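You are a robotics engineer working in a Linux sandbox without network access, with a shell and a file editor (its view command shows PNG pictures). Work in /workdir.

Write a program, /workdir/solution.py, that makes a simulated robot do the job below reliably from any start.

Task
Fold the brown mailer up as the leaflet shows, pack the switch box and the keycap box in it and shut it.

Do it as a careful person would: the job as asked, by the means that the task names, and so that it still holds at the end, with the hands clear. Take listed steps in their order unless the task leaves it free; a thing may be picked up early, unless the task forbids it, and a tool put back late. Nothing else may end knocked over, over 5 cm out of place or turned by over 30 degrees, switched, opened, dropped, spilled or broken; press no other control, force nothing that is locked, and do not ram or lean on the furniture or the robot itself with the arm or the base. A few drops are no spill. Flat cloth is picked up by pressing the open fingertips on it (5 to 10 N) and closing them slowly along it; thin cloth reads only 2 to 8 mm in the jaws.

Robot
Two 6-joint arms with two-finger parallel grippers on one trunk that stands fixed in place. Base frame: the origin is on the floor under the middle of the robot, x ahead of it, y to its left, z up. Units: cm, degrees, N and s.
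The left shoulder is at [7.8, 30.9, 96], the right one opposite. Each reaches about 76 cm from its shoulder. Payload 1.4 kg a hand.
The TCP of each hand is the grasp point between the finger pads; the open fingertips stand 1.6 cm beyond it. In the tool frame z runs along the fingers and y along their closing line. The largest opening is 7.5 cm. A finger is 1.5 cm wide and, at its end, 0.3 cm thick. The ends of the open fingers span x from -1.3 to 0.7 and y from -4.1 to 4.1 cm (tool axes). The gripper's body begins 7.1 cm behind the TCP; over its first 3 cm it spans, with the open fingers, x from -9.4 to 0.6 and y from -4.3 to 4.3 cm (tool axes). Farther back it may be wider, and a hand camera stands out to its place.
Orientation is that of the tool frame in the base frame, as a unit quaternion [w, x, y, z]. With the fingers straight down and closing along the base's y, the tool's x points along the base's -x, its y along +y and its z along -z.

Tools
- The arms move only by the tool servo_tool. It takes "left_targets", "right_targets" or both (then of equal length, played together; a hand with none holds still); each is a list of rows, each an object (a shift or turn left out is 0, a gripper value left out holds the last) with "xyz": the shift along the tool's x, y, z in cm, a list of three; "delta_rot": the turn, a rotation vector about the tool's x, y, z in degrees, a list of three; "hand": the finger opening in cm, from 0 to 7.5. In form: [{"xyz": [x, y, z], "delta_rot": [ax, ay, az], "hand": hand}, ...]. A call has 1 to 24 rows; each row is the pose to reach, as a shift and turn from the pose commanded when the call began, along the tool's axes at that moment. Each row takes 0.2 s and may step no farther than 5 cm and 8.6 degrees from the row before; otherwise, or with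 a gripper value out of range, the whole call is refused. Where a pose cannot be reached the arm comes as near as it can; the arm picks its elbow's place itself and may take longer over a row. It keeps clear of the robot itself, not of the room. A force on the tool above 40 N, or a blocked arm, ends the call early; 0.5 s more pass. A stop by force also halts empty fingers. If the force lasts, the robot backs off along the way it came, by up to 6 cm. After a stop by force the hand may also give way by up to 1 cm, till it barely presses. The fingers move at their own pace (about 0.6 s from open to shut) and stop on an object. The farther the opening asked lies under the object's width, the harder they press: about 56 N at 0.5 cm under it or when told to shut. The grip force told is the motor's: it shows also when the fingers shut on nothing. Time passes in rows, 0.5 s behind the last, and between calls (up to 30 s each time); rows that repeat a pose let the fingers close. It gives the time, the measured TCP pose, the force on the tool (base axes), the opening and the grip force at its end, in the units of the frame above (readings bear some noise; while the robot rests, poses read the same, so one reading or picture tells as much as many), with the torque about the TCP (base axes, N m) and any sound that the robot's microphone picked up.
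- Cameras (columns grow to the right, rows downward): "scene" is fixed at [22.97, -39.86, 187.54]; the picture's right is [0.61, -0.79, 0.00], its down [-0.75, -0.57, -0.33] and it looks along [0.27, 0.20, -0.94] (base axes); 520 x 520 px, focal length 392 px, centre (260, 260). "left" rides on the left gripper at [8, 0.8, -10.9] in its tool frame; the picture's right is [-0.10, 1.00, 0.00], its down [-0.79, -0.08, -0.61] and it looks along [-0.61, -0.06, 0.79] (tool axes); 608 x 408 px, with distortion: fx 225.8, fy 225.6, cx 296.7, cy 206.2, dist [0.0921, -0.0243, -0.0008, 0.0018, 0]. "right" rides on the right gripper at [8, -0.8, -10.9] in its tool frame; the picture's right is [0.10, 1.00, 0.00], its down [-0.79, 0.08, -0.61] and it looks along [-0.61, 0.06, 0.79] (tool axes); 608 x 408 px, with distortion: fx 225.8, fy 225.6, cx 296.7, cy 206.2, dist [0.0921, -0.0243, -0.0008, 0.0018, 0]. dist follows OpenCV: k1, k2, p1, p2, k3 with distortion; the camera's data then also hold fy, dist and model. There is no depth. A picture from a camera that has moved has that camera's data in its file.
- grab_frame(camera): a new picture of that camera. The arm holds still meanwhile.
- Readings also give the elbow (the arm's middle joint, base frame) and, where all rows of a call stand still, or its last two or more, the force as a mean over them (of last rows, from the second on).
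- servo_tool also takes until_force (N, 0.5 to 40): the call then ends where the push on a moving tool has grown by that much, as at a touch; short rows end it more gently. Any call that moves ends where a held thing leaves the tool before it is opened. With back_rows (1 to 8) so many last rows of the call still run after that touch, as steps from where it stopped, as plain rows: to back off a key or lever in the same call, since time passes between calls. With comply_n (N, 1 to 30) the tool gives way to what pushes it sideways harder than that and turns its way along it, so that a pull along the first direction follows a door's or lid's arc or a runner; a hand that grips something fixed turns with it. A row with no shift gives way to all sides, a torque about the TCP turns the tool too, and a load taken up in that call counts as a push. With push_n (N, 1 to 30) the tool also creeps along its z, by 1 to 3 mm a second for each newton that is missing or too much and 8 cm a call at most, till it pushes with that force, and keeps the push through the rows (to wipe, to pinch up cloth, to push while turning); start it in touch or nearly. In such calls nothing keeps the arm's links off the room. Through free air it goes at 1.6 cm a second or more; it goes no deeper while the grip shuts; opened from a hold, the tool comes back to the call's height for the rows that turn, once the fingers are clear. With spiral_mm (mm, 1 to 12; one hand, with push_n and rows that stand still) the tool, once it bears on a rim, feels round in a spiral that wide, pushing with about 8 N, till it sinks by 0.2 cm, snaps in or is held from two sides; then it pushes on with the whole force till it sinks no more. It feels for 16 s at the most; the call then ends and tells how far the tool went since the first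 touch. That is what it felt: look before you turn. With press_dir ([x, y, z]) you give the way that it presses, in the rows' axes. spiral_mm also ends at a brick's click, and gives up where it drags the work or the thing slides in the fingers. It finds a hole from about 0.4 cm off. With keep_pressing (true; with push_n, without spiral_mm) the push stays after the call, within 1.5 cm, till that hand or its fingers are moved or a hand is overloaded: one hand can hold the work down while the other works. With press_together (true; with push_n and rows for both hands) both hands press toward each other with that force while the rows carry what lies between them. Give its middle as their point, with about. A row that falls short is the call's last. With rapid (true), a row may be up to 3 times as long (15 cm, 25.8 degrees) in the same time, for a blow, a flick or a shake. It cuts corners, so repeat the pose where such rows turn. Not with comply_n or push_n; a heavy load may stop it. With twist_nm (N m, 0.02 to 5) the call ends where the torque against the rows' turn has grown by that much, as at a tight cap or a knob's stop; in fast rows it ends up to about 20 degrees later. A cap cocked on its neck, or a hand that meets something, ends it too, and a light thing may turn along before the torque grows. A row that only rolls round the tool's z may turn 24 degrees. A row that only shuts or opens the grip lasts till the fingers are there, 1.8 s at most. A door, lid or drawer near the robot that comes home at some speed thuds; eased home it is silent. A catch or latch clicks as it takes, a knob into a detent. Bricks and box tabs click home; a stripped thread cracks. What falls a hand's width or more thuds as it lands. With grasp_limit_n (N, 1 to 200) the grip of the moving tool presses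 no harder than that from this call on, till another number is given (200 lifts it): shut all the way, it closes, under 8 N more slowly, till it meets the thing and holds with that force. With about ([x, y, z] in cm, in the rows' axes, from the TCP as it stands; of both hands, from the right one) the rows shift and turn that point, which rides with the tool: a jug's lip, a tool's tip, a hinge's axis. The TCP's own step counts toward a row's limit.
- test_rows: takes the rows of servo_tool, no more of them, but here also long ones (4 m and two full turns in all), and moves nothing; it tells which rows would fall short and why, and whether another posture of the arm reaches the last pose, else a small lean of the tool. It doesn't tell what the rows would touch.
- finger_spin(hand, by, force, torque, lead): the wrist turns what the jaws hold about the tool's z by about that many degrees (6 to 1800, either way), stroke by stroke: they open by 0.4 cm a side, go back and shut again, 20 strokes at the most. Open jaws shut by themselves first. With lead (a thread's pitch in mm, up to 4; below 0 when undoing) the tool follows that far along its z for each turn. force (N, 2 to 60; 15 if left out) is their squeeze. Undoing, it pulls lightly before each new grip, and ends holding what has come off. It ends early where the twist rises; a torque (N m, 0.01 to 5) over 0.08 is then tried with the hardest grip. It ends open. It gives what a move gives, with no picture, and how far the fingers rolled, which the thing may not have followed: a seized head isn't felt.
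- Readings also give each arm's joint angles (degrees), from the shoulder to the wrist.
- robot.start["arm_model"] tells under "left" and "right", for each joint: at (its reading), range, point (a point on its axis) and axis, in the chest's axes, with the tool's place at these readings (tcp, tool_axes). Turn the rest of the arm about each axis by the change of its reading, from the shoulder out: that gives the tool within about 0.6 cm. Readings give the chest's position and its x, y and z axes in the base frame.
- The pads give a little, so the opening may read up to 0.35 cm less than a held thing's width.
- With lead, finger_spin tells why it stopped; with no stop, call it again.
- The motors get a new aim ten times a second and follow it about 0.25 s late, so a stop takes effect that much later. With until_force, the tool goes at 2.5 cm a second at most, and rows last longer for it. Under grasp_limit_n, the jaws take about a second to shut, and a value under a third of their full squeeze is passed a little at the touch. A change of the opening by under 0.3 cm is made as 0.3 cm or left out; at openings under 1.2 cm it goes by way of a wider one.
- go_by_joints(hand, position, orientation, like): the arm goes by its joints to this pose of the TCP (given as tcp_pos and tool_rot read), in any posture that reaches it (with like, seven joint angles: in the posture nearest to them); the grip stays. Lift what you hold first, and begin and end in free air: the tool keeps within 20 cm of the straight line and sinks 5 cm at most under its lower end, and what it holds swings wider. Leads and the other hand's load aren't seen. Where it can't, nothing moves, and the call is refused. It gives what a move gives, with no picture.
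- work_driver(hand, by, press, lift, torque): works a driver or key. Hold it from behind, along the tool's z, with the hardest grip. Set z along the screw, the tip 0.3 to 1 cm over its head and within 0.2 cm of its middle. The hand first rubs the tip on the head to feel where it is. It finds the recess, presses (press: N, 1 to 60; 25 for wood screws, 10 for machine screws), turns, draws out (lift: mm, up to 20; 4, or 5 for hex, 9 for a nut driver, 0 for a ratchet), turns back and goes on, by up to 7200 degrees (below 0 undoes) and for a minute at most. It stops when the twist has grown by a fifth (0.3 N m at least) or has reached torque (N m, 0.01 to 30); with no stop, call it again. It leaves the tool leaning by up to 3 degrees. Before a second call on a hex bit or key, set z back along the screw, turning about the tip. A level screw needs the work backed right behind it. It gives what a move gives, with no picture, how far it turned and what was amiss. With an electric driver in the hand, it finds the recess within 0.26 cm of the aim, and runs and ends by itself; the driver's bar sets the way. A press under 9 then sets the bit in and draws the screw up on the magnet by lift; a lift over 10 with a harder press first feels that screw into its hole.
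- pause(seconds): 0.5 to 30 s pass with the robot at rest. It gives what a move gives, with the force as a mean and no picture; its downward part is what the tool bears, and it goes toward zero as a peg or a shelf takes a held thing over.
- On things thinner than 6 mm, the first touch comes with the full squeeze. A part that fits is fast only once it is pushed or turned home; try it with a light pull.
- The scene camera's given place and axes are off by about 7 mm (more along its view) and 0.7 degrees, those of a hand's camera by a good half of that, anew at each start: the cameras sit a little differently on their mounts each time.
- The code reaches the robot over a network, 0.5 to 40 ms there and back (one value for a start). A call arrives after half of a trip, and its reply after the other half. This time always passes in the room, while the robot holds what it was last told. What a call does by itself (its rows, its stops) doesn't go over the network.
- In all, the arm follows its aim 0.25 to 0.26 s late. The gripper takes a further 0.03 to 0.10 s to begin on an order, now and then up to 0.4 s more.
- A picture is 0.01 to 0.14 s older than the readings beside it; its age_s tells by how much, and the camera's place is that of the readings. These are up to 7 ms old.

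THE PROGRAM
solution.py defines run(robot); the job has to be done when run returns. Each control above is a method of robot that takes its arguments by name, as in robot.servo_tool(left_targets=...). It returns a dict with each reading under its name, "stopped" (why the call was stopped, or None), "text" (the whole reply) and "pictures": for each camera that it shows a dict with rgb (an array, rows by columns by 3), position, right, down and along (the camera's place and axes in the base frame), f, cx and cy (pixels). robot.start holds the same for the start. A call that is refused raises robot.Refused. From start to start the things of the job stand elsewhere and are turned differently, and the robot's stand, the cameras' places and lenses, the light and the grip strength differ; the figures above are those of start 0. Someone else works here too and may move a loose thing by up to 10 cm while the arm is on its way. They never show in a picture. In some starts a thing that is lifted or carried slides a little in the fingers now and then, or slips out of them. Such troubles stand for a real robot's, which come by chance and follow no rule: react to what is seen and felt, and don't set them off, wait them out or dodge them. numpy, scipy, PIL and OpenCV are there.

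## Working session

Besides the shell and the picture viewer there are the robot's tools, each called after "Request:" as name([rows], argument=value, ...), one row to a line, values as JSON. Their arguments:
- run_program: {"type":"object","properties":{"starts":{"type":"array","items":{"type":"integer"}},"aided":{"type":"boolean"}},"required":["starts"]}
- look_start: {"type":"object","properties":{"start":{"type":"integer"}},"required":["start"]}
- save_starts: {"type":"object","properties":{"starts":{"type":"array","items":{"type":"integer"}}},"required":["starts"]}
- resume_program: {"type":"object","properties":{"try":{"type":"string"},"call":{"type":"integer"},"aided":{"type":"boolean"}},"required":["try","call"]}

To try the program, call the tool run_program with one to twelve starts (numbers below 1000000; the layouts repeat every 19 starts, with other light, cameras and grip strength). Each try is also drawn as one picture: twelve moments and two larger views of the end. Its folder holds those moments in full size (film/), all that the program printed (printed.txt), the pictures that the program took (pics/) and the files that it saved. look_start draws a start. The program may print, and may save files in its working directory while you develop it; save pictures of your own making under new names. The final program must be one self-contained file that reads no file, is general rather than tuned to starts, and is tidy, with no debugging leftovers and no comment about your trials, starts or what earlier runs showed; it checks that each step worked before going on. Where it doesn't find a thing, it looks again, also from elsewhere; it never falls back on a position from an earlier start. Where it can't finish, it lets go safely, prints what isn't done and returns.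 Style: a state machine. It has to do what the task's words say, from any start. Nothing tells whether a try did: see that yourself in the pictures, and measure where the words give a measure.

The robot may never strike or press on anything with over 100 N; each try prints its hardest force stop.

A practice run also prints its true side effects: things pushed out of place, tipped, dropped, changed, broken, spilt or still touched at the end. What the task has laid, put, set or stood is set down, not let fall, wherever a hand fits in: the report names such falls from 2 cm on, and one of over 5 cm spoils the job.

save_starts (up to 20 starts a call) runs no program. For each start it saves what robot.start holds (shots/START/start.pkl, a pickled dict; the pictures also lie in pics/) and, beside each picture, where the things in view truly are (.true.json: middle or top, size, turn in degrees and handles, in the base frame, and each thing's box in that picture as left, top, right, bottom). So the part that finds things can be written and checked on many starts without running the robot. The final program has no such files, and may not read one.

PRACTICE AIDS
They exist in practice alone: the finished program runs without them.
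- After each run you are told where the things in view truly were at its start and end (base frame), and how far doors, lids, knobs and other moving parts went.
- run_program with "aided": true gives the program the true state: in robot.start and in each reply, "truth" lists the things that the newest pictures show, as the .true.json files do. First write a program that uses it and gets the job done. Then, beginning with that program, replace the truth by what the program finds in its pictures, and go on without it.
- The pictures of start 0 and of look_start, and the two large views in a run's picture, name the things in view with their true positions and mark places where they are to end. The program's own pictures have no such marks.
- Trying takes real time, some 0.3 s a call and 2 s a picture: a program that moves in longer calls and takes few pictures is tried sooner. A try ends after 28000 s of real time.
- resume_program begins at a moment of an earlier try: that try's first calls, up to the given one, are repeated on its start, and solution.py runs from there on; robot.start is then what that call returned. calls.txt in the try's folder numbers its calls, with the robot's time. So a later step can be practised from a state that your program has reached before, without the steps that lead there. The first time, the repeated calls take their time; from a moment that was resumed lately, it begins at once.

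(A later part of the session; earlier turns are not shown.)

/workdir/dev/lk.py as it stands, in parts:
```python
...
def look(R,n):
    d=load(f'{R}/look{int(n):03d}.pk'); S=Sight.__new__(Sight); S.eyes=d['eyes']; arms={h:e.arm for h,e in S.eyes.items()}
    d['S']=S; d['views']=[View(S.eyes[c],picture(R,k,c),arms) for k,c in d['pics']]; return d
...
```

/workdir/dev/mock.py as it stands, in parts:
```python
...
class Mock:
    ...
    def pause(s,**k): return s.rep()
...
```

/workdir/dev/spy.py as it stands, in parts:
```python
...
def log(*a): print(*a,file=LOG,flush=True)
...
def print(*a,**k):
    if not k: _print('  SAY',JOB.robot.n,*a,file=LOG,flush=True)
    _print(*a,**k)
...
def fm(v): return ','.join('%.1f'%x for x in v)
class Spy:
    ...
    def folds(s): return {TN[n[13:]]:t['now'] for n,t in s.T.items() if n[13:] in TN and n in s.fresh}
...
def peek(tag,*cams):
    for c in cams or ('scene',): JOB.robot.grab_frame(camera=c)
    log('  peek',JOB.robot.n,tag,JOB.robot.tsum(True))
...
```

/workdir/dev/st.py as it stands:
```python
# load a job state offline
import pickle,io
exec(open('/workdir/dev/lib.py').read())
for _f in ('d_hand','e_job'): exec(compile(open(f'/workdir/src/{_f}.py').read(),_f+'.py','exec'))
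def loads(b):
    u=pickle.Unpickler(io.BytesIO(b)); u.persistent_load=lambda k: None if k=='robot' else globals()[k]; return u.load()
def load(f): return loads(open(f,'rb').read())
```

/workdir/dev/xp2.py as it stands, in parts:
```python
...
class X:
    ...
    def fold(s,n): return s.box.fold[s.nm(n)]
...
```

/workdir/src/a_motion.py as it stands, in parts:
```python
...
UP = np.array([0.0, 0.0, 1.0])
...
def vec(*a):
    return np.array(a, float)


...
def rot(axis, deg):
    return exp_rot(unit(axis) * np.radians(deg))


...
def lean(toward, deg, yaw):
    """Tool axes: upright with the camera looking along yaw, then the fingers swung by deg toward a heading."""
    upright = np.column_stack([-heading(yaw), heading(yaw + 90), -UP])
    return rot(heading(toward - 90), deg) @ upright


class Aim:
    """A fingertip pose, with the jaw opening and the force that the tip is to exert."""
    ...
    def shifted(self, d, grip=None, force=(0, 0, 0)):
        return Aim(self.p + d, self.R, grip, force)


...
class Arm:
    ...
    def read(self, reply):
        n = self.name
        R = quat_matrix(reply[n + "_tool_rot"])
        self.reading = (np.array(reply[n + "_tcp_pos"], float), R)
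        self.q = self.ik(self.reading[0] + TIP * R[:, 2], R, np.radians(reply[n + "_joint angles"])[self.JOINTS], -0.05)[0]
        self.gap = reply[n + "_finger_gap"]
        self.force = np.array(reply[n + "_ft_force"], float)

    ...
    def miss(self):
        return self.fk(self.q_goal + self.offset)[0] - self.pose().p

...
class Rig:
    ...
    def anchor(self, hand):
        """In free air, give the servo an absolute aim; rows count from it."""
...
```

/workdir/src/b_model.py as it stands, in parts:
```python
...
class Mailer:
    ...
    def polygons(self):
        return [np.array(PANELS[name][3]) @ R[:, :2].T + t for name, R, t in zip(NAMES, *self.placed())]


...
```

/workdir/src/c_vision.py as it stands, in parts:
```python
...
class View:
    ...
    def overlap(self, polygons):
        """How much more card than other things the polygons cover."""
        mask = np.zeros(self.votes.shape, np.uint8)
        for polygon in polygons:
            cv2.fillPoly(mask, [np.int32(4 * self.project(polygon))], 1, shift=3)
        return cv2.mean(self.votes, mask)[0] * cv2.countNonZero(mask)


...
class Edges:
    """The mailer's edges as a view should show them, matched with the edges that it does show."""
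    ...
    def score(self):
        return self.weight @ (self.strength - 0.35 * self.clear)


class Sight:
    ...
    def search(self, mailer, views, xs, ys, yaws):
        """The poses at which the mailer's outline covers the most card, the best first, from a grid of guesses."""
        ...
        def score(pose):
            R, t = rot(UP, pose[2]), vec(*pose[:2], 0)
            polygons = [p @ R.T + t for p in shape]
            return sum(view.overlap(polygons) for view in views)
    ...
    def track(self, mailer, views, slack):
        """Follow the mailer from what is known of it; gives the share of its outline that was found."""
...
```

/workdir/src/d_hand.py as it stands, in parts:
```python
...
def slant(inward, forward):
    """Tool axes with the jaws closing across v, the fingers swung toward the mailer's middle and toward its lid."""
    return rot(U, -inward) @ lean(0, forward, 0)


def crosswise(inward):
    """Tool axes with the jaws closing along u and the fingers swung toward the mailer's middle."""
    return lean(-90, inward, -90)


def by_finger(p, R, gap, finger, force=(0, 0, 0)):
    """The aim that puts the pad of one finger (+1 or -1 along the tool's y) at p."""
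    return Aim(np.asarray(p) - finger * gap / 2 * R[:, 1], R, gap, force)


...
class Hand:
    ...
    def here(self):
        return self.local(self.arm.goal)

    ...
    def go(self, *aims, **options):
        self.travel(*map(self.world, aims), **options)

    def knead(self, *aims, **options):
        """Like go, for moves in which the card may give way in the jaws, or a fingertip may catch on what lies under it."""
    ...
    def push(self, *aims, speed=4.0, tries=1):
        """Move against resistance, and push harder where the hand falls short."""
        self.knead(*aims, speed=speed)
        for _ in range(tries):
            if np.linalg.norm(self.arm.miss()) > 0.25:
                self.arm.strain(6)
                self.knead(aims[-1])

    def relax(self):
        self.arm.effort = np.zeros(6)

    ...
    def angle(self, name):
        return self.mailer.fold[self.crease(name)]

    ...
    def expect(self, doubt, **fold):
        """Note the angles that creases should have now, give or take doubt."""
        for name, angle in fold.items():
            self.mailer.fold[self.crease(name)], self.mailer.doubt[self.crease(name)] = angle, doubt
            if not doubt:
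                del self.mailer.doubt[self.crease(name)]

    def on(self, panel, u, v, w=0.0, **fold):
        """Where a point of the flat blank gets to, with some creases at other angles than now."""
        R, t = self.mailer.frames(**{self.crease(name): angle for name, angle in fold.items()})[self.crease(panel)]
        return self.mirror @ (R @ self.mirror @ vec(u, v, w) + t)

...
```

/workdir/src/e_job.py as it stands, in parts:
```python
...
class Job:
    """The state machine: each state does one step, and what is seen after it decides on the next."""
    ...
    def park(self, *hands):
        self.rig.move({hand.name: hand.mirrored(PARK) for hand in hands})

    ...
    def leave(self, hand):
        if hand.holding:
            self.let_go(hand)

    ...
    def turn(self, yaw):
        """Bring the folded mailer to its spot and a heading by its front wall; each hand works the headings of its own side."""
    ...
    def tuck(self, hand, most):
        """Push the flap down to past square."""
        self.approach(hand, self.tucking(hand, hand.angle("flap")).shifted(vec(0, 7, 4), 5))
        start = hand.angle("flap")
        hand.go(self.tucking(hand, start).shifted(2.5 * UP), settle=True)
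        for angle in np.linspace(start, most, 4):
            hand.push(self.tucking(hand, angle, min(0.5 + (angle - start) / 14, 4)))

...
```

```bash
cd /workdir; for s in 101 102 107 108 110; do dev/lg 110_start$s 3000 | sed -E 's/^(\S+).* (sh@[0-9]+.*sh@.*)/\1 \2/' | cut -c1-420; done; grep -n "== shut" runs/110_start101/log.txt; N=$(grep -m1 "== shut" runs/110_start101/log.txt | awk '{print $4}'); dev/tr 110_start101 $N 584 | cut -c1-110
```

```text
110_start101 sh@551 <557 shut: the jaws read 0.00 cm at the front wall> re@557 sh@566 <574 shut: the jaws read 0.00 cm at the front wall> re@574 <584 Done: the mailer is folded, packed and shut.> END 584 M55.4,0.7,2 fe+=90 w-=100 swi 54.6,0.7,75.1 key 54.7,0.7,76.8
110_start102 sh@526 <532 shut: the jaws read 0.00 cm at the front wall> re@532 sh@541 <550 shut: the jaws read 0.00 cm at the front wall> re@550 <560 Done: the mailer is folded, packed and shut.> END 560 M56.3,-6.4,-2 be-=90 T=74 fe-=90 i-=95 o-=90 w-=100 swi 55.9,-6.3,75.1 key 56.0,-6.3,76.8
110_start107 sh@525 <532 shut: the jaws read 0.00 cm at the front wall> re@532 !540q0.61d-0.3,0.9,-0.9 sh@541 <548 shut: the jaws read 0.00 cm at the front wall> re@548 <558 Done: the mailer is folded, packed and shut.> END 558 M56.4,0.1,5 fe+=90 fe-=90 o+=90 w+=100 w-=100 swi 55.6,0.5,75.1 key 55.6,0.1,76.8
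110_start108 sh@537 <544 shut: the jaws read 0.00 cm at the front wall> re@544 sh@553 <562 shut: the jaws read 0.00 cm at the front wall> re@562 <572 Done: the mailer is folded, packed and shut.> END 572 M58.6,2.4,-1 fe+=90 w+=101 swi 58.5,2.6,75.1 key 58.5,2.4,76.8
110_start110 sh@534 sh@559 <566 shut: the jaws read 0.00 cm at the front wall> re@566 <576 Done: the mailer is folded, packed and shut.> END 576 M55.0,-1.3,-1 T=74 fe-=90 i-=93 o-=90 w-=100 swi 54.6,-1.0,75.1 key 54.6,-1.6,76.8
95:== shut call 491 t810 M45.9,1.4,1 B=90 be-=90 T=74 F=90 fe-=90 i-=94 o+=90 o-=90 w+=101 w-=100
98:== shut call 526 t853 M46.7,1.9,1 B=91 be+=90 T=62 F=91 fe+=89 fe-=90 i+=92 L=51 o+=90 w+=100 w-=100
101:== shut call 551 t886 M49.1,1.9,1 B=91 be+=90 T=61 F=91 fe+=90 i+=92 L=52 o+=90 w+=100 w-=100
107:== shut call 566 t909 M52.3,-1.7,-4 be-=90 i-=94 o-=90 w-=100
491 look:927 grab M45.9,1.4,1
492 let_go:966 r(-10,8.6,10.8) e(-0.1,0.1,-0.1) g3.19 M45.7,1.3,1 t-=86
493 park:959 r(-13.6,35.8,21.8) e(-0.1,0.1,-0.2) g7.51 
494 approach:951 l(4.2,7.4,21.7) e(-0.1,-0.2,-0.1) g5.04 
497 tuck:1670 l(4.2,0.6,20.2) e(0,-0.1,-0.1) g5.04 
498 tuck:1672 l(4.0,0.6,17.6) e(-0.2,0,-0.1) g5.04 T=76 L=2
499 tuck:1672 l(4.1,0.6,17.5) e(-0.1,-0.1,-0.2) g5.04 T=78
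500 tuck:1672 l(4.0,0.6,16.7) e(0,0,-0.2) g5.04 T=89
501 tuck:1672 l(4.0,0.6,15.8) e(0,0,-0.3) g5.04 T=104
502 tuck:1672 l(4.0,0.6,15.8) e(0,0,-0.3) g5.04 
503 tuck:1672 l(4.3,0.7,15.0) e(0.1,0.1,-0.2) g5.06 t3 T=114
504 tuck:1672 l(4.3,0.7,14.9) e(0.1,0.1,-0.4) g5.06 t3
505 shut:1705 l(3.8,0.8,15.0) e(0.1,0.2,-0.3) g3.46 M46.7,1.6,1 L=5
506 shut:1705 l(3.6,0.8,15.1) e(0,0.2,-0.2) g3.47 
507 shut:1705 l(1.8,0.7,14.8) e(-0.4,0.1,0.1) g3.47 M46.6,1.5,1 T=104 L=15
508 shut:1705 l(1.8,0.7,14.8) e(-0.4,0.1,0.1) g3.47 M46.5,1.5,1
509 shut:1705 l(0.3,0.6,13.7) e(-0.7,0,0) g3.47 T=101 L=28
510 shut:1705 l(0.3,0.6,13.7) e(-0.7,0,0) g3.47 
511 shut:1705 l(-0.5,0.5,12.4) e(-0.5,-0.1,-0.3) g3.80 M46.4,1.5,1 L=37
512 shut:1705 l(-0.5,0.5,12.3) e(-0.5,-0.1,-0.3) g3.80 
513 shut:1705 l(-1.3,0.5,11.4) e(-0.4,-0.1,-0.2) g3.80 L=46
514 shut:1705 l(-1.3,0.5,11.2) e(-0.4,-0.1,-0.3) g3.82 
515 shut:1705 l(-1.8,0.6,10.1) e(-0.1,0,-0.3) g3.85 M46.5,1.5,1 T=103 L=55
516 shut:1705 l(-1.8,0.7,10) e(-0.1,0.1,-0.3) g3.85 
517 shut:1705 l(-2.1,0.6,9.4) e(0.1,0,0.2) g3.92 L=59
518 shut:1705 l(-2.0,0.5,9.3) e(0.2,-0.1,0.2) g3.92 M46.6,1.5,1
519 shut:1705 l(-1.5,0.5,9.2) e(1.0,-0.2,1.1) g3.92 M47.2,1.4,1 T=105
520 shut:1705 l(-1.5,0.5,9.2) e(1.0,-0.1,1.1) g3.92 
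521 shut:1709 l(-3.2,1.0,7.4) e(0.3,0.4,-0.3) g5.63 M46.7,1.8,1 T=74 L=74
522 shut:1709 l(-3.9,0.9,7.0) e(0.7,0.3,-0.2) g7.45 M46.8,1.8,1 L=79
523 shut:1709 l(-3.3,0.6,6.8) e(1.4,-0.1,0.3) g7.45 T=63 L=84
524 shut:1710 paus 
525 shut:1712 l(-6.0,14.1,14.0) e(0,0.1,0) g7.06 M46.7,1.9,1 L=51
527 park:959 r(-14.0,36.4,21.9) e(0.1,0.1,-0.1) g7.51 
528 approach:951 l(-3.6,7.7,14.8) e(0.1,0.1,-0.1) g5.06 
531 tuck:1670 l(-3.9,0.5,13.5) e(-0.2,-0.2,-0.3) g5.06 
532 tuck:1670 l(-3.5,0.5,13.7) e(0.1,-0.1,-0.1) g5.06 
533 tuck:1672 l(-3.7,0.7,11.2) e(0,0.1,-0.1) g5.06 L=56
534 tuck:1672 l(-3.3,0.8,9.9) e(-0.2,0.1,-0.4) g5.06 L=63
535 tuck:1672 l(-3.1,0.7,10.2) e(0,0.1,-0.1) g5.06 L=60
536 tuck:1672 l(-2.6,0.7,9.3) e(-0.3,0.1,-0.3) g5.06 T=72 L=65
537 tuck:1672 l(-2.4,0.7,9.3) e(-0.1,0.1,-0.3) g5.06 M46.9,1.9,1
538 tuck:1672 l(-0.9,0.9,8.9) e(0.4,0.3,-0.2) g5.06 M48.3,2.0,1 T=73 L=68
539 tuck:1672 l(-0.9,0.9,8.9) e(0.4,0.3,-0.2) g5.06 
540 shut:1705 l(0.1,0.7,9.4) e(0.9,0.1,0.1) g5.56 M49.1,1.8,1 L=64
541 shut:1705 l(0,0.6,9.4) e(0.8,0,0.1) g5.56 
542 shut:1705 l(-2.3,1.0,7.3) e(-1.1,0.4,-1.1) g5.56 M49.1,1.9,1 T=67 L=83
543 shut:1705 l(-2.1,0.9,7.4) e(-0.9,0.3,-1.0) g5.56 
544 shut:1705 l(-2.2,1.0,6.9) e(-0.8,0.4,-0.8) g5.56 T=65
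545 shut:1705 l(-2.3,0.9,7.0) e(-0.8,0.3,-0.8) g5.56 
546 shut:1709 l(-1.5,0.9,7.3) e(0,0.3,-0.7) g5.56 
547 shut:1709 l(-2.2,0.8,7.3) e(0.4,0.1,-0.2) g7.36 
548 shut:1709 l(-1.5,0.6,6.8) e(1.2,0,0.1) g7.36 T=62
549 shut:1710 paus 
550 shut:1712 l(-6.1,13.9,14.0) e(-0.1,-0.1,0) g6.97 L=52
552 park:959 r(-16.1,36.5,22.0) e(0.1,0.2,0) g7.51 
553 approach:951 l(-5.2,7.2,11.5) e(-0.1,0,0.2) g2.61 M49.3,1.7,1
556 turn:1505 l(-5.3,5.1,7.5) e(-0.1,0,0.2) g2.59 M51.3,-1.0,-2 T=68 L=71
557 turn:1507 l(-5.2,3.1,3.3) e(0,0.1,-0.1) g00 M52.3,-1.7,-4 T=74 L=52
558 let_go:966 l(-4.8,7.6,12.3) e(0.3,0,0.2) g00 
559 withdraw:1733 l(-4.8,7.8,20.1) e(0.4,0.1,0.1) g00 
560 park:959 l(-16.5,34.3,22.0) e(-0.1,0.1,0) g7.51 r(-15.9,36.0,22.0) e(0.1,0.2,0) g7.51 
561 overlook:975 l(-16.5,15.9,28.9) e(-0.1,-0.2,-0.1) g7.51 r(-16.1,17.9,28.8) e(0,0,-0.2) g7.51 
566 park:959 l(-22.4,35.6,21.7) e(0.1,0.3,-0.3) g7.51 r(-16.0,34.4,22.0) e(-0.1,0,0) g7.51 
567 park:959 l(-22.4,35.6,21.7) e(0.1,0.3,-0.3) g7.51 
568 approach:951 r(-5.2,7.3,11.4) e(-0.1,0,0.1) g2.63 M52.4,-1.6,-4
571 turn:1505 r(-5.5,5.3,7.1) e(-0.3,0.1,-0.2) g2.63 M54.5,0,1 T=76 L=65
572 turn:1505 r(-5.3,5.2,7.1) e(-0.2,0.1,-0.2) g2.63 M54.6,0.1,1
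573 turn:1505 r(-5.1,5.1,7.4) e(0,0,0) g2.63 M54.7,0.2,2
574 turn:1507 r(-5.3,3.0,3.4) e(-0.1,0,0) g00 M55.4,0.7,2 T=74 L=52
575 let_go:966 r(-5.1,7.7,12.2) e(0,0,0) g00 
576 withdraw:1733 r(-5.2,7.6,20.1) e(0,0,0.1) g00 
577 park:959 l(-22.0,35.5,21.7) e(0.1,0.3,-0.3) g7.51 r(-16.4,34.5,21.9) e(-0.1,0.1,-0.1) g7.51 
578 overlook:975 l(-20.4,17.1,28.9) e(0.2,-0.2,-0.1) g7.51 r(-17.7,16.4,28.9) e(0,-0.1,-0.1) g7.51 
583 park:959 l(-21.8,35.3,21.9) e(-0.1,0.1,-0.1) g7.51 r(-22.6,34.9,21.8) e(0.1,0.1,-0.2) g7.51 
584 park:959 l(-21.8,35.3,21.8) e(-0.1,0.1,-0.2) g7.51 r(-22.6,34.9,21.8) e(0.1,0.1,-0.2) g7.51 
```

```bash
cd /workdir && cat > dev/sh.py <<'P'
import sys,glob,re
for pre in sys.argv[1:]:
  for R in sorted(glob.glob(f'runs/{pre}*')):
    m=re.search(r'== shut call (\d+)',open(R+'/log.txt').read())
    if not m: continue
    st={'L':'0','T':'0'};o=[];last=None
    for l in open(R+'/trace.txt'):
        for k,v in re.findall(r' ([LT])=(-?\d+)',l): st[k]=v
        if int(l.split()[0])>int(m[1]) and re.search('shut:|tuck:',l):
            if 'paus' in l: break
            c=(st['L'],st['T'])
            if c!=last and int(c[1])>55 and (int(c[0])>20 or int(c[1])>108): o.append('/'.join(c))
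            last=c
    print(R[5:],*o)
P
python3 dev/sh.py 110 109 107
```

```text
110_start101 2/114 5/114 28/101 37/101 46/101 55/103 59/103 59/105 74/74 79/74 84/63
110_start102 1/114 -1/114 -1/111 2/111 4/111 11/116 20/116 37/116 27/116 21/89 21/101 22/105 22/112 25/109 39/94 53/82 53/85 58/90 58/91 62/95 67/93 71/90 77/73 82/70 84/61
110_start103 4/112 4/115 13/109 20/109 20/111 28/116 42/116 42/114 51/114 64/114 64/112 67/109 76/101 79/99 85/94 91/88
110_start104 3/116 5/116 14/109 25/109 25/107 37/107 47/109 56/109 63/109 67/109 67/107 72/103 78/100 91/88
110_start105 4/116 4/114 22/107 34/107 44/107 46/107 57/107 67/105 70/105 74/102 83/96 91/88
110_start106 3/114 9/109 16/111 24/114 38/114 53/111 63/111 68/108 73/103 77/100 91/88
110_start107 2/115 5/115 23/104 34/104 44/104 54/104 59/104 59/106 69/76 77/72 84/62
110_start108 3/114 3/116 27/112 29/112 42/108 58/102 75/74 80/74 84/62
110_start110 2/116 5/116 25/106 38/101 52/97 60/97 65/97 65/95 70/92 78/74 82/71 85/60
110_start112 3/114 5/114 31/106 47/106 47/105 56/105 62/105 68/105 73/102 78/99 91/88
109_start24 4/111 4/115 15/111 22/116 35/116 53/112 64/110 67/110 67/108 71/103 76/101 91/88
109_start33 2/113 2/115 15/110 23/116 44/110 44/112 51/112 57/116 60/116 76/102 82/97 91/88
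109_start35 4/114 2/114 10/109 17/109 26/112 38/115 58/108 66/106 71/104 74/102 78/100 91/88
109_start38 4/113 4/116 10/111 16/111 16/114 23/116 37/116 50/116 52/116 64/113 72/109 76/101 78/101 91/88
109_start40 4/113 2/115 20/110 32/106 42/106 53/106 59/106 66/106 68/104 74/102 91/88
107_start25 4/116 6/116 29/104 41/97 41/99 48/99 57/99 59/101 65/105 68/105 74/102 84/96 91/88
107_start29 5/116 6/116 22/105 37/105 37/107 43/107 53/112 61/112 66/110 73/102 79/99 91/88
107_start30 4/116 7/116 7/114 29/107 31/107 42/109 52/109 62/109 70/104 74/102 78/100 91/88
107_start31 2/112 2/116 21/104 28/110 41/110 52/110 60/110 66/107 68/104 75/101 91/88
107_start32 2/115 5/115 32/112 43/112 43/109 52/109 63/107 70/110 79/99 91/88
107_start33 4/109 4/113 4/116 2/112 17/110 21/116 25/116 28/116 23/85
107_start36 2/110 2/115 18/110 29/115 37/115 51/115 66/110 66/116 77/105 77/100 87/92 91/88
107_start37 2/111 2/114 2/111 22/107 32/107 43/107 52/107 52/109 60/109 67/107 70/104 76/101 91/88
107_start47 3/116 6/116 13/110 25/110 34/110 45/108 55/110 63/110 69/107 71/103 79/99 91/88
```

```bash
cd /workdir && cat dev/lk.py | head -30; tail -8 runs/110_start101/log.txt | cut -c1-150; ls runs/110_start101/look58*; python3 dev/lk.py 110_start101 582; for s in 101 102 107 108 110; do grep -m1 "== shut" runs/110_start$s/log.txt | cut -c1-60; done
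```

```text
# lk RUN N... : draw the looks (truth-pose model left, refit right)
exec(open('/workdir/dev/st.py').read())
from PIL import Image
import copy
def picture(R,n,cam):
    calls=[l.split() for l in open(R+'/calls.txt')]
    idx=[int(c[0]) for c in calls if c[-1]=='grab_frame']
    fs=sorted(glob.glob(R+'/pics/*.png')); fs=[f for f in fs if not os.path.basename(f).startswith('000_')]
    f=fs[len(fs)-(len(idx)-idx.index(n))]; assert cam in f,(f,cam)
    p=json.load(open(f[:-3]+'json')); p['rgb']=np.array(Image.open(f).convert('RGB')); p['position']=np.array(p['position']); return p
def look(R,n):
    d=load(f'{R}/look{int(n):03d}.pk'); S=Sight.__new__(Sight); S.eyes=d['eyes']; arms={h:e.arm for h,e in S.eyes.items()}
    d['S']=S; d['views']=[View(S.eyes[c],picture(R,k,c),arms) for k,c in d['pics']]; return d
if __name__=='__main__':
    R=sys.argv[1]; ims=[]
    for n in sys.argv[2:]:
        d=look(R,n); m=d['m']; T=copy.deepcopy(m)
        if len(np.atleast_1d(d['pose']))==3: T.pose=d['pose']; T.fold.update(d['fold'])
        a=[draw(v,T) for v in d['views']]
        q=d['S'].track(m,d['views'],d['slack'])
        print(n,'q%.2f'%q,m.pose-T.pose,{k:(round(m.fold[k]),round(T.fold[k]),m.doubt.get(k)) for k in m.fold if abs(m.fold[k]-T.fold[k])>4})
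        for x,v in zip(a,d['views']): ims+=[x,draw(v,m)]
    mont(ims,2 if len(ims)<5 else 4,1 if len(ims)<5 else .66)
  look 565 lr q0.97 d-0.3,0.0,-0.2 i-99/94 t-80/86 t+80/88 i+99/92
== shut call 566 t909 M52.3,-1.7,-4 be-=90 i-=94 o-=90 w-=100
  look 570 r q0.97 d-0.4,0.2,0.4 i-99/94 t-80/86 t+80/88 i+99/92
  SAY 574 shut: the jaws read 0.00 cm at the front wall
== recover call 574 t919 M55.4,0.7,2 B=91 be-=90 T=74 F=91 fe+=90 i+=92 i-=94 L=52 o-=90 w+=100 w-=100
  look 582 lr q0.84 d-0.3,-0.0,-0.0 i-99/94 t-80/86 t+80/88 L90/52! i+99/92 T129/74!
  SAY 584 Done: the mailer is folded, packed and shut.
END 584 M55.4,0.7,2 fe+=90 w-=100 swi 54.6,0.7,75.1 key 54.7,0.7,76.8
runs/110_start101/look582.pk
== shut call 491 t810 M45.9,1.4,1 B=90 be-=90 T=74 F=90 fe-=
== shut call 457 t775 M47.7,0.4,2 B=90 be-=90 F=90 fe-=90 i-
== shut call 465 t787 M46.1,0.0,2 B=91 be-=90 T=72 F=90 fe-=
== shut call 474 t807 M47.9,0.9,1 B=90 be-=90 T=73 F=90 fe-=
== shut call 474 t808 M46.0,1.3,1 B=90 be-=90 T=73 F=90 fe-=Traceback (most recent call last):
  File "/workdir/dev/lk.py", line 17, in <module>
    d=look(R,n); m=d['m']; T=copy.deepcopy(m)
  File "/workdir/dev/lk.py", line 12, in look
    d=load(f'{R}/look{int(n):03d}.pk'); S=Sight.__new__(Sight); S.eyes=d['eyes']; arms={h:e.arm for h,e in S.eyes.items()}
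  File "<string>", line 7, in load
FileNotFoundError: [Errno 2] No such file or directory: '110_start101/look582.pk'
```

View /workdir/tmp/a.png

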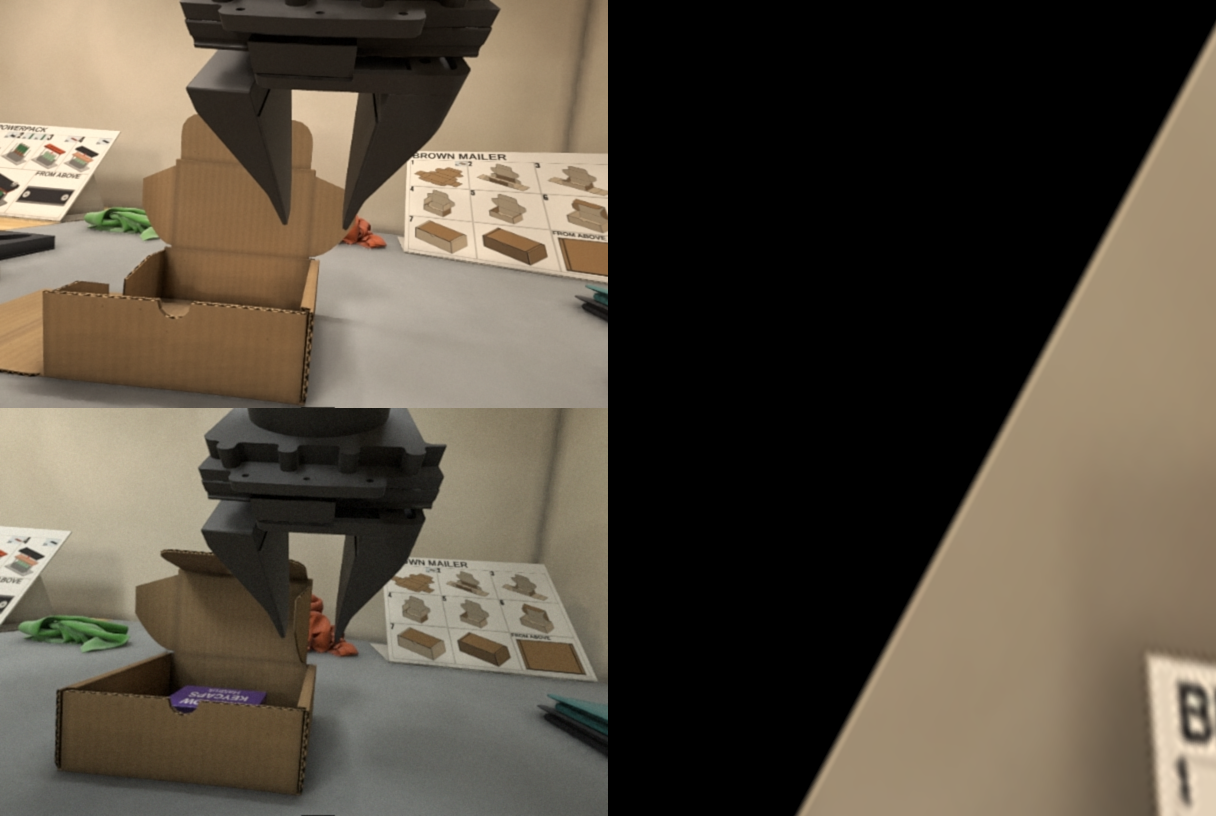

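```bash
cd /workdir && cat > tmp/t2.py <<'P'
__name__='x'; exec(open('dev/lk.py').read())
for R,n in (('runs/110_start101',582),('runs/110_start107',556),('runs/110_start110',574),('runs/110_start108',570)):
    d=look(R,n); m=d['m']; S=d['S']; print(R,'start',np.round(m.pose-d['pose'],1),{k:(round(m.fold[k]),v) for k,v in m.doubt.items() if v>8})
    sc=S.scan
    def scan(mm,vs,c): sc(mm,vs,c); print('   ',c,round(mm.fold[c]),np.round(mm.pose-d['pose'],1),end='')
    S.scan=scan
    q=S.track(m,d['views'],d['slack']); print(' q',round(q,2),round(m.fold['lid']),round(m.fold['flap']))
    for L,T in ((91,88),(90,129),(52,74),(60,60)):
        m.fold.update(lid=L,flap=T); print('   ',L,T,[round(Edges(m,v,4).score()) for v in d['views']],round(sum(v.overlap(m.polygons()) for v in d['views'])),end='')
    print()
P
python3 tmp/t2.py; ls runs/110_start1{07,10,08}/look5[5-7]* | tr '\n' ' '
```

```text
runs/110_start101 start [-3.4 -2.1 -5.6] {'lid': (55, 22), 'flap': (73, 22)}
    lid 82 [-0.2 -0.2 -0.8]    flap 129 [-0.2 -0.2 -0.8]    lid 83 [-0.2 -0.2 -0.8] q 0.84 90 129
    91 88 [122, 117] 2096    90 129 [134, 129] 2096    52 74 [123, 122] 2160    60 60 [110, 107] 2172
runs/110_start107 start [-3.5 -2.7 -7.8] {'lid': (55, 22), 'flap': (69, 22)}
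    lid 85 [-0.2 -0.4 -2. ]    flap 76 [-0.2 -0.4 -2. ]    lid 82 [-0.2 -0.4 -2. ] q 0.86 88 75
    91 88 [104, 117] 1954    90 129 [114, 119] 1954    52 74 [115, 114] 2012    60 60 [102, 106] 2030
runs/110_start110 start [-0.5 -0.1 -3.3] {'lid': (56, 22), 'flap': (61, 22)}
    lid 84 [-0.1 -0.2 -0.3]    flap 74 [-0.1 -0.2 -0.3]    lid 85 [-0.1 -0.2 -0.3] q 0.82 89 74
    91 88 [117, 122] 2194    90 129 [128, 133] 2194    52 74 [116, 126] 2275    60 60 [100, 109] 2278
runs/110_start108 start [-3.3  2.4  4.4] {'lid': (55, 22), 'flap': (74, 22)}
    lid 82 [ 0.3  0.  -0.8]    flap 128 [ 0.3  0.  -0.8]    lid 83 [ 0.3  0.  -0.8] q 0.86 88 132
    91 88 [113, 107] 1874    90 129 [115, 111] 1874    52 74 [111, 107] 1937    60 60 [105, 96] 1944
runs/110_start107/look556.pk runs/110_start108/look552.pk runs/110_start108/look557.pk runs/110_start108/look570.pk runs/110_start110/look559.pk runs/110_start110/look563.pk runs/110_start110/look574.pk 
```

```bash
cd /workdir && cat > dev/xs.py <<'P'
def cage(hand, lid, behind, ahead, torque, squeeze):
    back, front = hand.on("lid", 11 + behind, 1, lid=lid), hand.on("flap", 20.93 + ahead, 1, lid=lid, flap=114)
    du, _, dz = back - front
    R = rot(V, np.degrees(np.arctan2(-dz, du))) @ crosswise(56)
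    force = rot(V, -lid) @ (torque / behind * -U + squeeze * rot(V, -114) @ -U)
    return by_finger(back - 0.7 * R[:, 0], R, np.hypot(du, dz), 1, force)
def xshut(self):
    hand=self.left
    self.leave(self.right); self.turn(0); self.park(self.right)
    self.right.go(Aim((-7,17,16),lean(-72,46,-72),7.5)); self.rig.anchor('right')
    self.tuck(hand,112)
    rest=min(hand.angle('lid'),60)
    for lid in np.linspace(rest, 69, 2 + int((69 - rest) / 10)):
        behind=np.interp(lid, [0, 33, 66], [8.8, 6.8, 6.2])
        hand.push(cage(hand, lid, behind, np.interp(lid, [58, 69], [3.5, 2.9]), min(8 + 2.5 * (lid - rest), 41),np.interp(lid,[0,20],[3.3,SQ])), speed=3)
        if lid>35:
            pose=self.mailer.pose.copy(); hand.expect(9,lid=lid+2,flap=108)
            try: self.look(self.right)
            except Setback: pass
            T=self.robot.folds(); log('  CAGE %.0f: L%.0f/%.0f T%.0f/%.0f'%(lid,hand.angle('lid'),T.get('lid',0),hand.angle('flap'),T.get('flap',0)),fm(self.mailer.pose-pose),'miss',fm(hand.arm.miss()))
            self.mailer.pose=pose
    hand.relax()
    for lid, pitch, gap, force in ((72, -20, 5.6, 3.5), (80, -10, 7.4, 3.5), (92, 0, 7.4, 7)):
        R = rot(V, pitch) @ crosswise(56)
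        hand.knead(by_finger(hand.on("lid", 11 + behind, 1, lid=lid) - 0.7 * R[:, 0], R, gap, 1, -force * UP), speed=3)
    self.robot.pause(seconds=6)
    hand.go(hand.here().shifted(vec(0, 3, 6)), Aim((-6, 14, 14), slant(25, 25), 7)); peek('end')
Job.xshut=xshut
SQ=5.8
def XP(J): J.xshut()
P
dev/mk 0 "" runs/110_start110/st474.st dev/xs.py
```

```text
(no output)
```

Request:
resume_program(try="110_start110", call=474, aided=true)

```text
start 110: the program ran to its end; ended at 856 s after 39 calls; force stops 0; side effects: none; picture: runs/111_start110/film.png
truly, at the start (base frame, cm): brown mailer middle [45.6, 4.5, 74.1], turned -4.0 degrees; switch box middle [41.8, 37.9, 74.8], turned -115.0 degrees; brown mailer inside top [45.6, 4.9, 74.3], turned -4.0 degrees; keycap box middle [40.2, -19.6, 74.8], turned 4.0 degrees; brown mailer left front ear middle [34.4, -2.7, 74.1], turned to -0.0 degrees (shut 90.0, open 0.0); brown mailer left inner wall middle [27.5, 5.6, 74.1], turned to -0.0 degrees (shut 90.0, open 0.0); brown mailer left wall top middle [30.6, 5.4, 74.1], turned to -0.0 degrees (shut 90.0, open 0.0); brown mailer left outer wall middle [33.9, 5.2, 74.1], turned to -0.0 degrees (shut 90.0, open 0.0); brown mailer front wall middle [45.1, -3.5, 74.1], turned to 0.0 degrees (shut 90.0, open 0.0); brown mailer left back ear middle [35.4, 13.1, 74.1], turned to 0.0 degrees (shut 90.0, open 0.0); brown mailer left lid wing middle [36.9, 21.0, 74.1], turned to 0.0 degrees (shut 90.0, open 0.0); brown mailer back wall middle [46.1, 12.5, 74.1], turned to -0.0 degrees (shut 90.0, open 0.0); brown mailer lid middle [46.6, 20.4, 74.1], turned to -0.0 degrees (shut 90.0, open 0.0); brown mailer tuck flap middle [47.1, 27.9, 74.1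], turned to -0.0 degrees (shut 90.0, open 0.0); brown mailer right front ear middle [55.8, -4.1, 74.1], turned to -0.0 degrees (shut 90.0, open 0.0); brown mailer right outer wall middle [57.3, 3.7, 74.1], turned to -0.0 degrees (shut 90.0, open 0.0)
truly, at the end (base frame, cm): brown mailer middle [47.0, 1.7, 74.1], turned -89.0 degrees; switch box middle [47.1, 1.9, 75.1], turned 93.0 degrees; keycap box middle [47.0, 1.3, 76.8], turned 92.0 degrees; brown mailer left lid wing middle [46.6, 9.0, 81.4], turned to 100.4 degrees (shut 90.0, open 0.0); brown mailer left wall top middle [46.8, 10.2, 80.0], turned to 87.7 degrees (shut 90.0, open 0.0); brown mailer tuck flap middle [41.8, 1.6, 85.0], turned to 60.1 degrees (shut 90.0, open 0.0); brown mailer left outer wall middle [46.8, 10.5, 77.1], turned to 89.5 degrees (shut 90.0, open 0.0); brown mailer left inner wall middle [46.8, 9.8, 77.2], turned to 91.6 degrees (shut 90.0, open 0.0); brown mailer right lid wing middle [46.9, -5.7, 81.4], turned to 100.5 degrees (shut 90.0, open 0.0); brown mailer right wall top middle [47.1, -6.9, 80.0], turned to 86.4 degrees (shut 90.0, open 0.0); brown mailer lid middle [48.0, 1.7, 83.0], turned to 51.3 degrees (shut 90.0, open 0.0); brown mailer right front ear middle [44.3, -6.9, 76.9], turned to 89.5 degrees (shut 90.0, open 0.0); brown mailer front wall middle [41.9, 1.6, 77.0], turned to 90.8 degrees (shut 90.0, open 0.0); brown mailer right outer wall middle [47.1, -7.2, 77.1], turned to 89.5 degrees (shut 90.0, open 0.0); brown mailer right inner wall middle [47.1, -6.5, 77.2], turned to 92.8 degrees (shut 90.0, open 0.0); folded teal t-shirt middle [51.4, -42.6, 76.9], turned -89.0 degrees
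truly, parts that move: brown mailer left front ear turns from 90 (shut) to 0 (open) degrees: -0 at the start, -15.9 to 169.4 on the way, 89.5 at the end; brown mailer left inner wall turns from 90 (shut) to 0 (open) degrees: -0 at the start, -0 to 102.8 on the way, 91.6 at the end; brown mailer left wall top turns from 90 (shut) to 0 (open) degrees: -0 at the start, -0.1 to 98.3 on the way, 87.7 at the end; brown mailer left outer wall turns from 90 (shut) to 0 (open) degrees: -0 at the start, -0 to 89.7 on the way, 89.5 at the end; brown mailer front wall turns from 90 (shut) to 0 (open) degrees: 0 at the start, 0 to 143 on the way, 90.8 at the end; brown mailer left back ear turns from 90 (shut) to 0 (open) degrees: 0 at the start, -23.3 to 153.7 on the way, 89.5 at the end; brown mailer left lid wing turns from 90 (shut) to 0 (open) degrees: 0 at the start, -48.5 to 172 on the way, 100.4 at the end; brown mailer back wall turns from 90 (shut) to 0 (open) degrees: -0 at the start, -0 to 145.2 on the way, 91.3 at the end
```

```bash
cd /workdir && grep -E "CAGE|FAIL|SAY" runs/111_start110/log.txt; dev/tr 111_start110 478 | cut -c1-100 | sed 's/xshut/x/'; python3 - <<'P'
import cv2,glob,numpy as np
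fs=sorted(glob.glob('runs/111_start110/pics/*right.png'))[-4:]
a=[cv2.imread(f)[::-1,::-1][120:,100:-60] for f in fs]
cv2.imwrite('tmp/a.png',np.vstack([np.hstack(a[:2]),np.hstack(a[2:])]))
P
```

```text
  CAGE 40: L54/50 T96/97 1.0,0.7,-0.9 miss 0.4,-0.2,0.4
  CAGE 50: L61/57 T99/102 1.2,0.7,-0.1 miss -0.0,-0.3,0.4
  CAGE 59: L62/59 T103/104 1.5,0.6,-0.4 miss -0.6,-0.1,-0.3
  CAGE 69: L89/59 T114/102 2.1,0.2,-0.3 miss -1.3,0.1,-1.2
479 approach:951 l(4.0,7.5,22.0) e(0,-0.1,0.2) g5.04 M45.8,1.3,1
482 tuck:1670 l(4.0,0.6,20.1) e(0,0,-0.1) g5.04 
483 tuck:1672 l(3.9,0.6,17.6) e(-0.1,0,-0.1) g5.04 T=77 L=2
484 tuck:1672 l(3.6,0.7,16.6) e(-0.2,0.1,-0.3) g5.04 T=91
485 tuck:1672 l(3.6,0.7,16.6) e(-0.2,0.1,-0.3) g5.04 
486 tuck:1672 l(3.8,0.6,16.0) e(0,0,-0.1) g5.04 T=101
487 tuck:1672 l(4.1,0.8,15.0) e(0.1,0.2,-0.2) g5.04 M45.9,1.2,1 T=116
488 tuck:1672 l(4.1,0.8,15.0) e(0,0.2,-0.2) g5.04 
489 x:1962 l(3.5,0.5,15.0) e(0,-0.1,-0.2) g3.46 M46.7,1.2,0 L=6
490 x:1962 l(3.6,0.6,15.0) e(0.1,0,-0.2) g3.46 
491 x:1962 l(2.1,0.6,14.7) e(-0.1,0,0.1) g3.49 M46.7,1.3,0 T=108 L=14
492 x:1962 l(0.7,0.7,13.7) e(-0.2,0.1,0) g3.46 T=105 L=26
493 x:1962 l(-0.3,0.7,12.6) e(-0.3,0.1,0) g3.78 T=101 L=36
494 x:1962 l(-0.4,0.7,12.4) e(-0.4,0.1,-0.2) g3.82 
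495 x:1962 l(-1.4,0.8,11.1) e(-0.5,0.2,-0.4) g3.78 T=98 L=50
496 x:1962 l(-1.4,0.8,11.1) e(-0.5,0.2,-0.4) g3.78 
498 x:1962 l(-1.6,0.9,9.9) e(0.1,0.3,-0.4) g3.89 M46.8,1.3,0 T=102 L=57
499 x:1962 l(-1.7,0.9,9.9) e(0,0.3,-0.4) g3.89 
501 x:1962 l(-1.6,0.8,9.5) e(0.7,0.2,0.4) g3.92 M47.1,1.3,0 T=104 L=59
502 x:1962 l(-1.7,0.7,9.4) e(0.6,0.1,0.3) g3.92 M47.1,1.2,0
504 x:1962 l(-1.3,0.5,9.4) e(1.3,-0.2,1.3) g3.92 M47.6,1.0,0
505 x:1962 l(-1.1,0.2,9.8) e(1.4,-0.4,1.7) g3.92 M47.7,0.8,1 L=56
506 x:1962 l(-1.2,0.5,9.3) e(1.3,-0.1,1.2) g3.92 r(-6.6,17.0,15.9) e(0,0,0) g7.49 M47.8,0.9,1 T=
508 x:1972 l(-3.2,1.2,7.2) e(0.3,0.6,-0.5) g5.65 M47.2,1.5,1 T=74 L=78
509 x:1972 l(-4.2,1.0,6.8) e(0.4,0.4,-0.4) g7.38 M47.1,1.5,1 T=69 L=83
510 x:1972 l(-3.5,0.6,6.9) e(1.2,0,0.3) g7.38 T=60 L=84
511 x:1973 paus 
512 x:1974 l(-6.2,14.0,13.8) e(-0.2,0,-0.2) g6.95 M47.0,1.7,1 L=51
```

View /workdir/tmp/a.png

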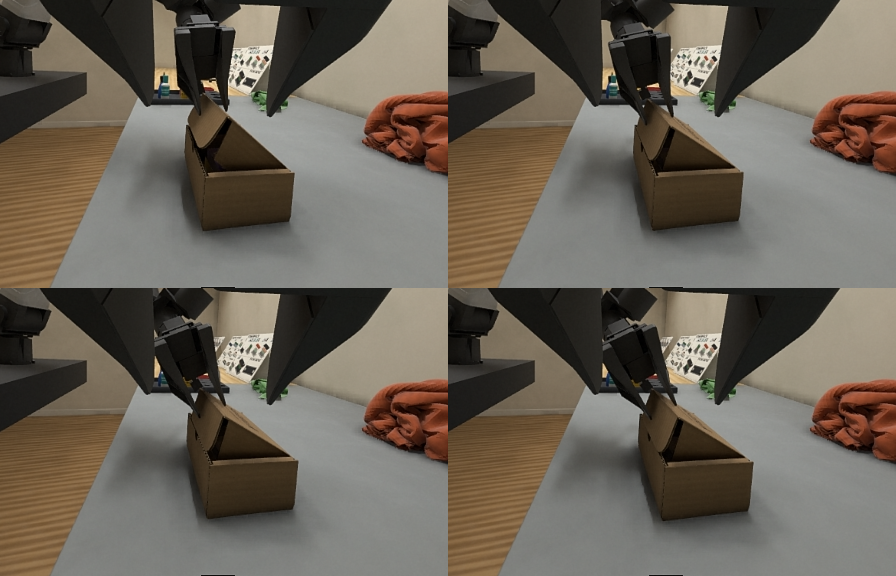

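```bash
cd /workdir && dev/tr 110_start102 459 492 | cut -c1-105; grep -E "^  (call|look) 4[6-9]" runs/110_start102/log.txt | cut -c1-200
```

```text
459 park:959 r(-14.9,35.2,22.1) e(0,-0.1,0.1) g7.49 M47.4,0.3,0
460 approach:951 l(4.2,7.4,22.1) e(0,-0.2,0.2) g5.04 
463 tuck:1670 l(4.4,0.4,20.5) e(0.1,-0.2,0.1) g5.04 
464 tuck:1670 l(4.3,0.7,20.5) e(0.1,0.1,0.1) g5.04 
465 tuck:1672 l(4.2,0.7,17.7) e(0,0.1,-0.2) g5.04 T=76 L=2
466 tuck:1672 l(3.8,0.7,16.9) e(-0.2,0.1,-0.2) g5.04 T=90 L=4
467 tuck:1672 l(3.8,0.7,17.0) e(-0.2,0.1,-0.1) g5.04 
468 tuck:1672 l(4.0,0.6,16.1) e(0,0,-0.1) g5.04 T=101
469 tuck:1672 l(4.4,0.9,14.5) e(0.2,0.3,-0.7) g5.02 M47.5,0.3,0 t6 T=114 L=1
470 tuck:1672 l(4.3,0.8,14.7) e(0.1,0.2,-0.5) g4.94 M47.6,0.3,0 t5
471 tuck:1672 l(4.2,0.9,14.8) e(0,0.2,-0.5) g4.94 r(-13.5,35.1,22.1) e(0,0,0.1) g7.49 M47.7,0.5,0 t4
472 shut:1705 l(3.5,0.8,14.7) e(-0.2,0.2,-0.6) g4.94 t1 L=-1
473 shut:1705 l(3.5,0.8,14.7) e(-0.2,0.2,-0.6) g4.94 t1
474 shut:1705 l(2.1,0.7,14.7) e(-0.1,0.1,0) g4.94 M46.9,0.5,-1 T=111
475 shut:1705 l(1.3,0.6,14.4) e(0.3,0,0.7) g4.94 M46.7,0.4,-1 L=2
476 shut:1705 l(1.2,0.6,14.3) e(0.2,0,0.6) g4.94 
477 shut:1705 l(0.9,0.5,14.2) e(0.9,-0.1,1.5) g4.92 M46.6,0.3,0 L=4
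478 shut:1705 l(0.8,0.5,14.0) e(0.8,-0.1,1.3) g4.92 M46.5,0.3,0
479 shut:1705 l(0,0.4,13.2) e(0.9,-0.2,1.7) g4.78 M46.5,0.2,0 T=116 L=11
480 shut:1705 l(-0.1,0.4,13.1) e(0.8,-0.2,1.6) g4.78 
481 shut:1705 l(-0.9,-0.2,12.4) e(0.8,-0.8,2.0) g4.75 M46.7,-0.6,1 L=20
482 shut:1705 l(-0.9,-0.2,12.4) e(0.7,-0.8,2.0) g4.75 
483 shut:1705 l(-1.1,-0.3,11.3) e(1.2,-0.9,2.2) g4.75 M46.8,-0.6,1 t8 L=37
484 shut:1705 l(-0.3,-0.7,12.7) e(1.9,-1.3,3.5) g4.75 M48.7,-1.2,0 t4 L=27
485 let_go:966 l(-3.6,8.3,15.8) e(-0.6,0.3,-1.0) g7.06 r(-13.5,35.1,22.1) e(0.1,0,0.1) g7.49 M46.1,0.2,5 
486 withdraw:1733 l(-3.3,8.2,19.2) e(-0.3,0.2,-0.8) g7.06 
487 park:959 l(-13.6,35.0,22.3) e(-0.6,0,0.3) g7.44 r(-13.5,35.1,22.1) e(0.1,0,0.1) g7.49 
488 overlook:975 l(-13.1,16.6,28.7) e(0,-0.4,-0.3) g7.44 r(-13.4,17.1,29.0) e(0,0.1,0) g7.49 
  look 462 l q0.89 d-0.0,-0.9,-0.7! i+99/92 t+80/88
  call 470 ['stopped in row 1 (left hand): the held thing left the tool; the commanded pose is now the measured one']
  call 484 ['stopped in row 1 (left hand): the arm was blocked; the commanded pose is now the measured one']
  look 492 lr q1.00 d0.2,0.1,-0.4 i+99/92 t+80/88
  look 497 l q0.94 d-0.0,-0.9,-0.9! i+99/92 t+80/88
```

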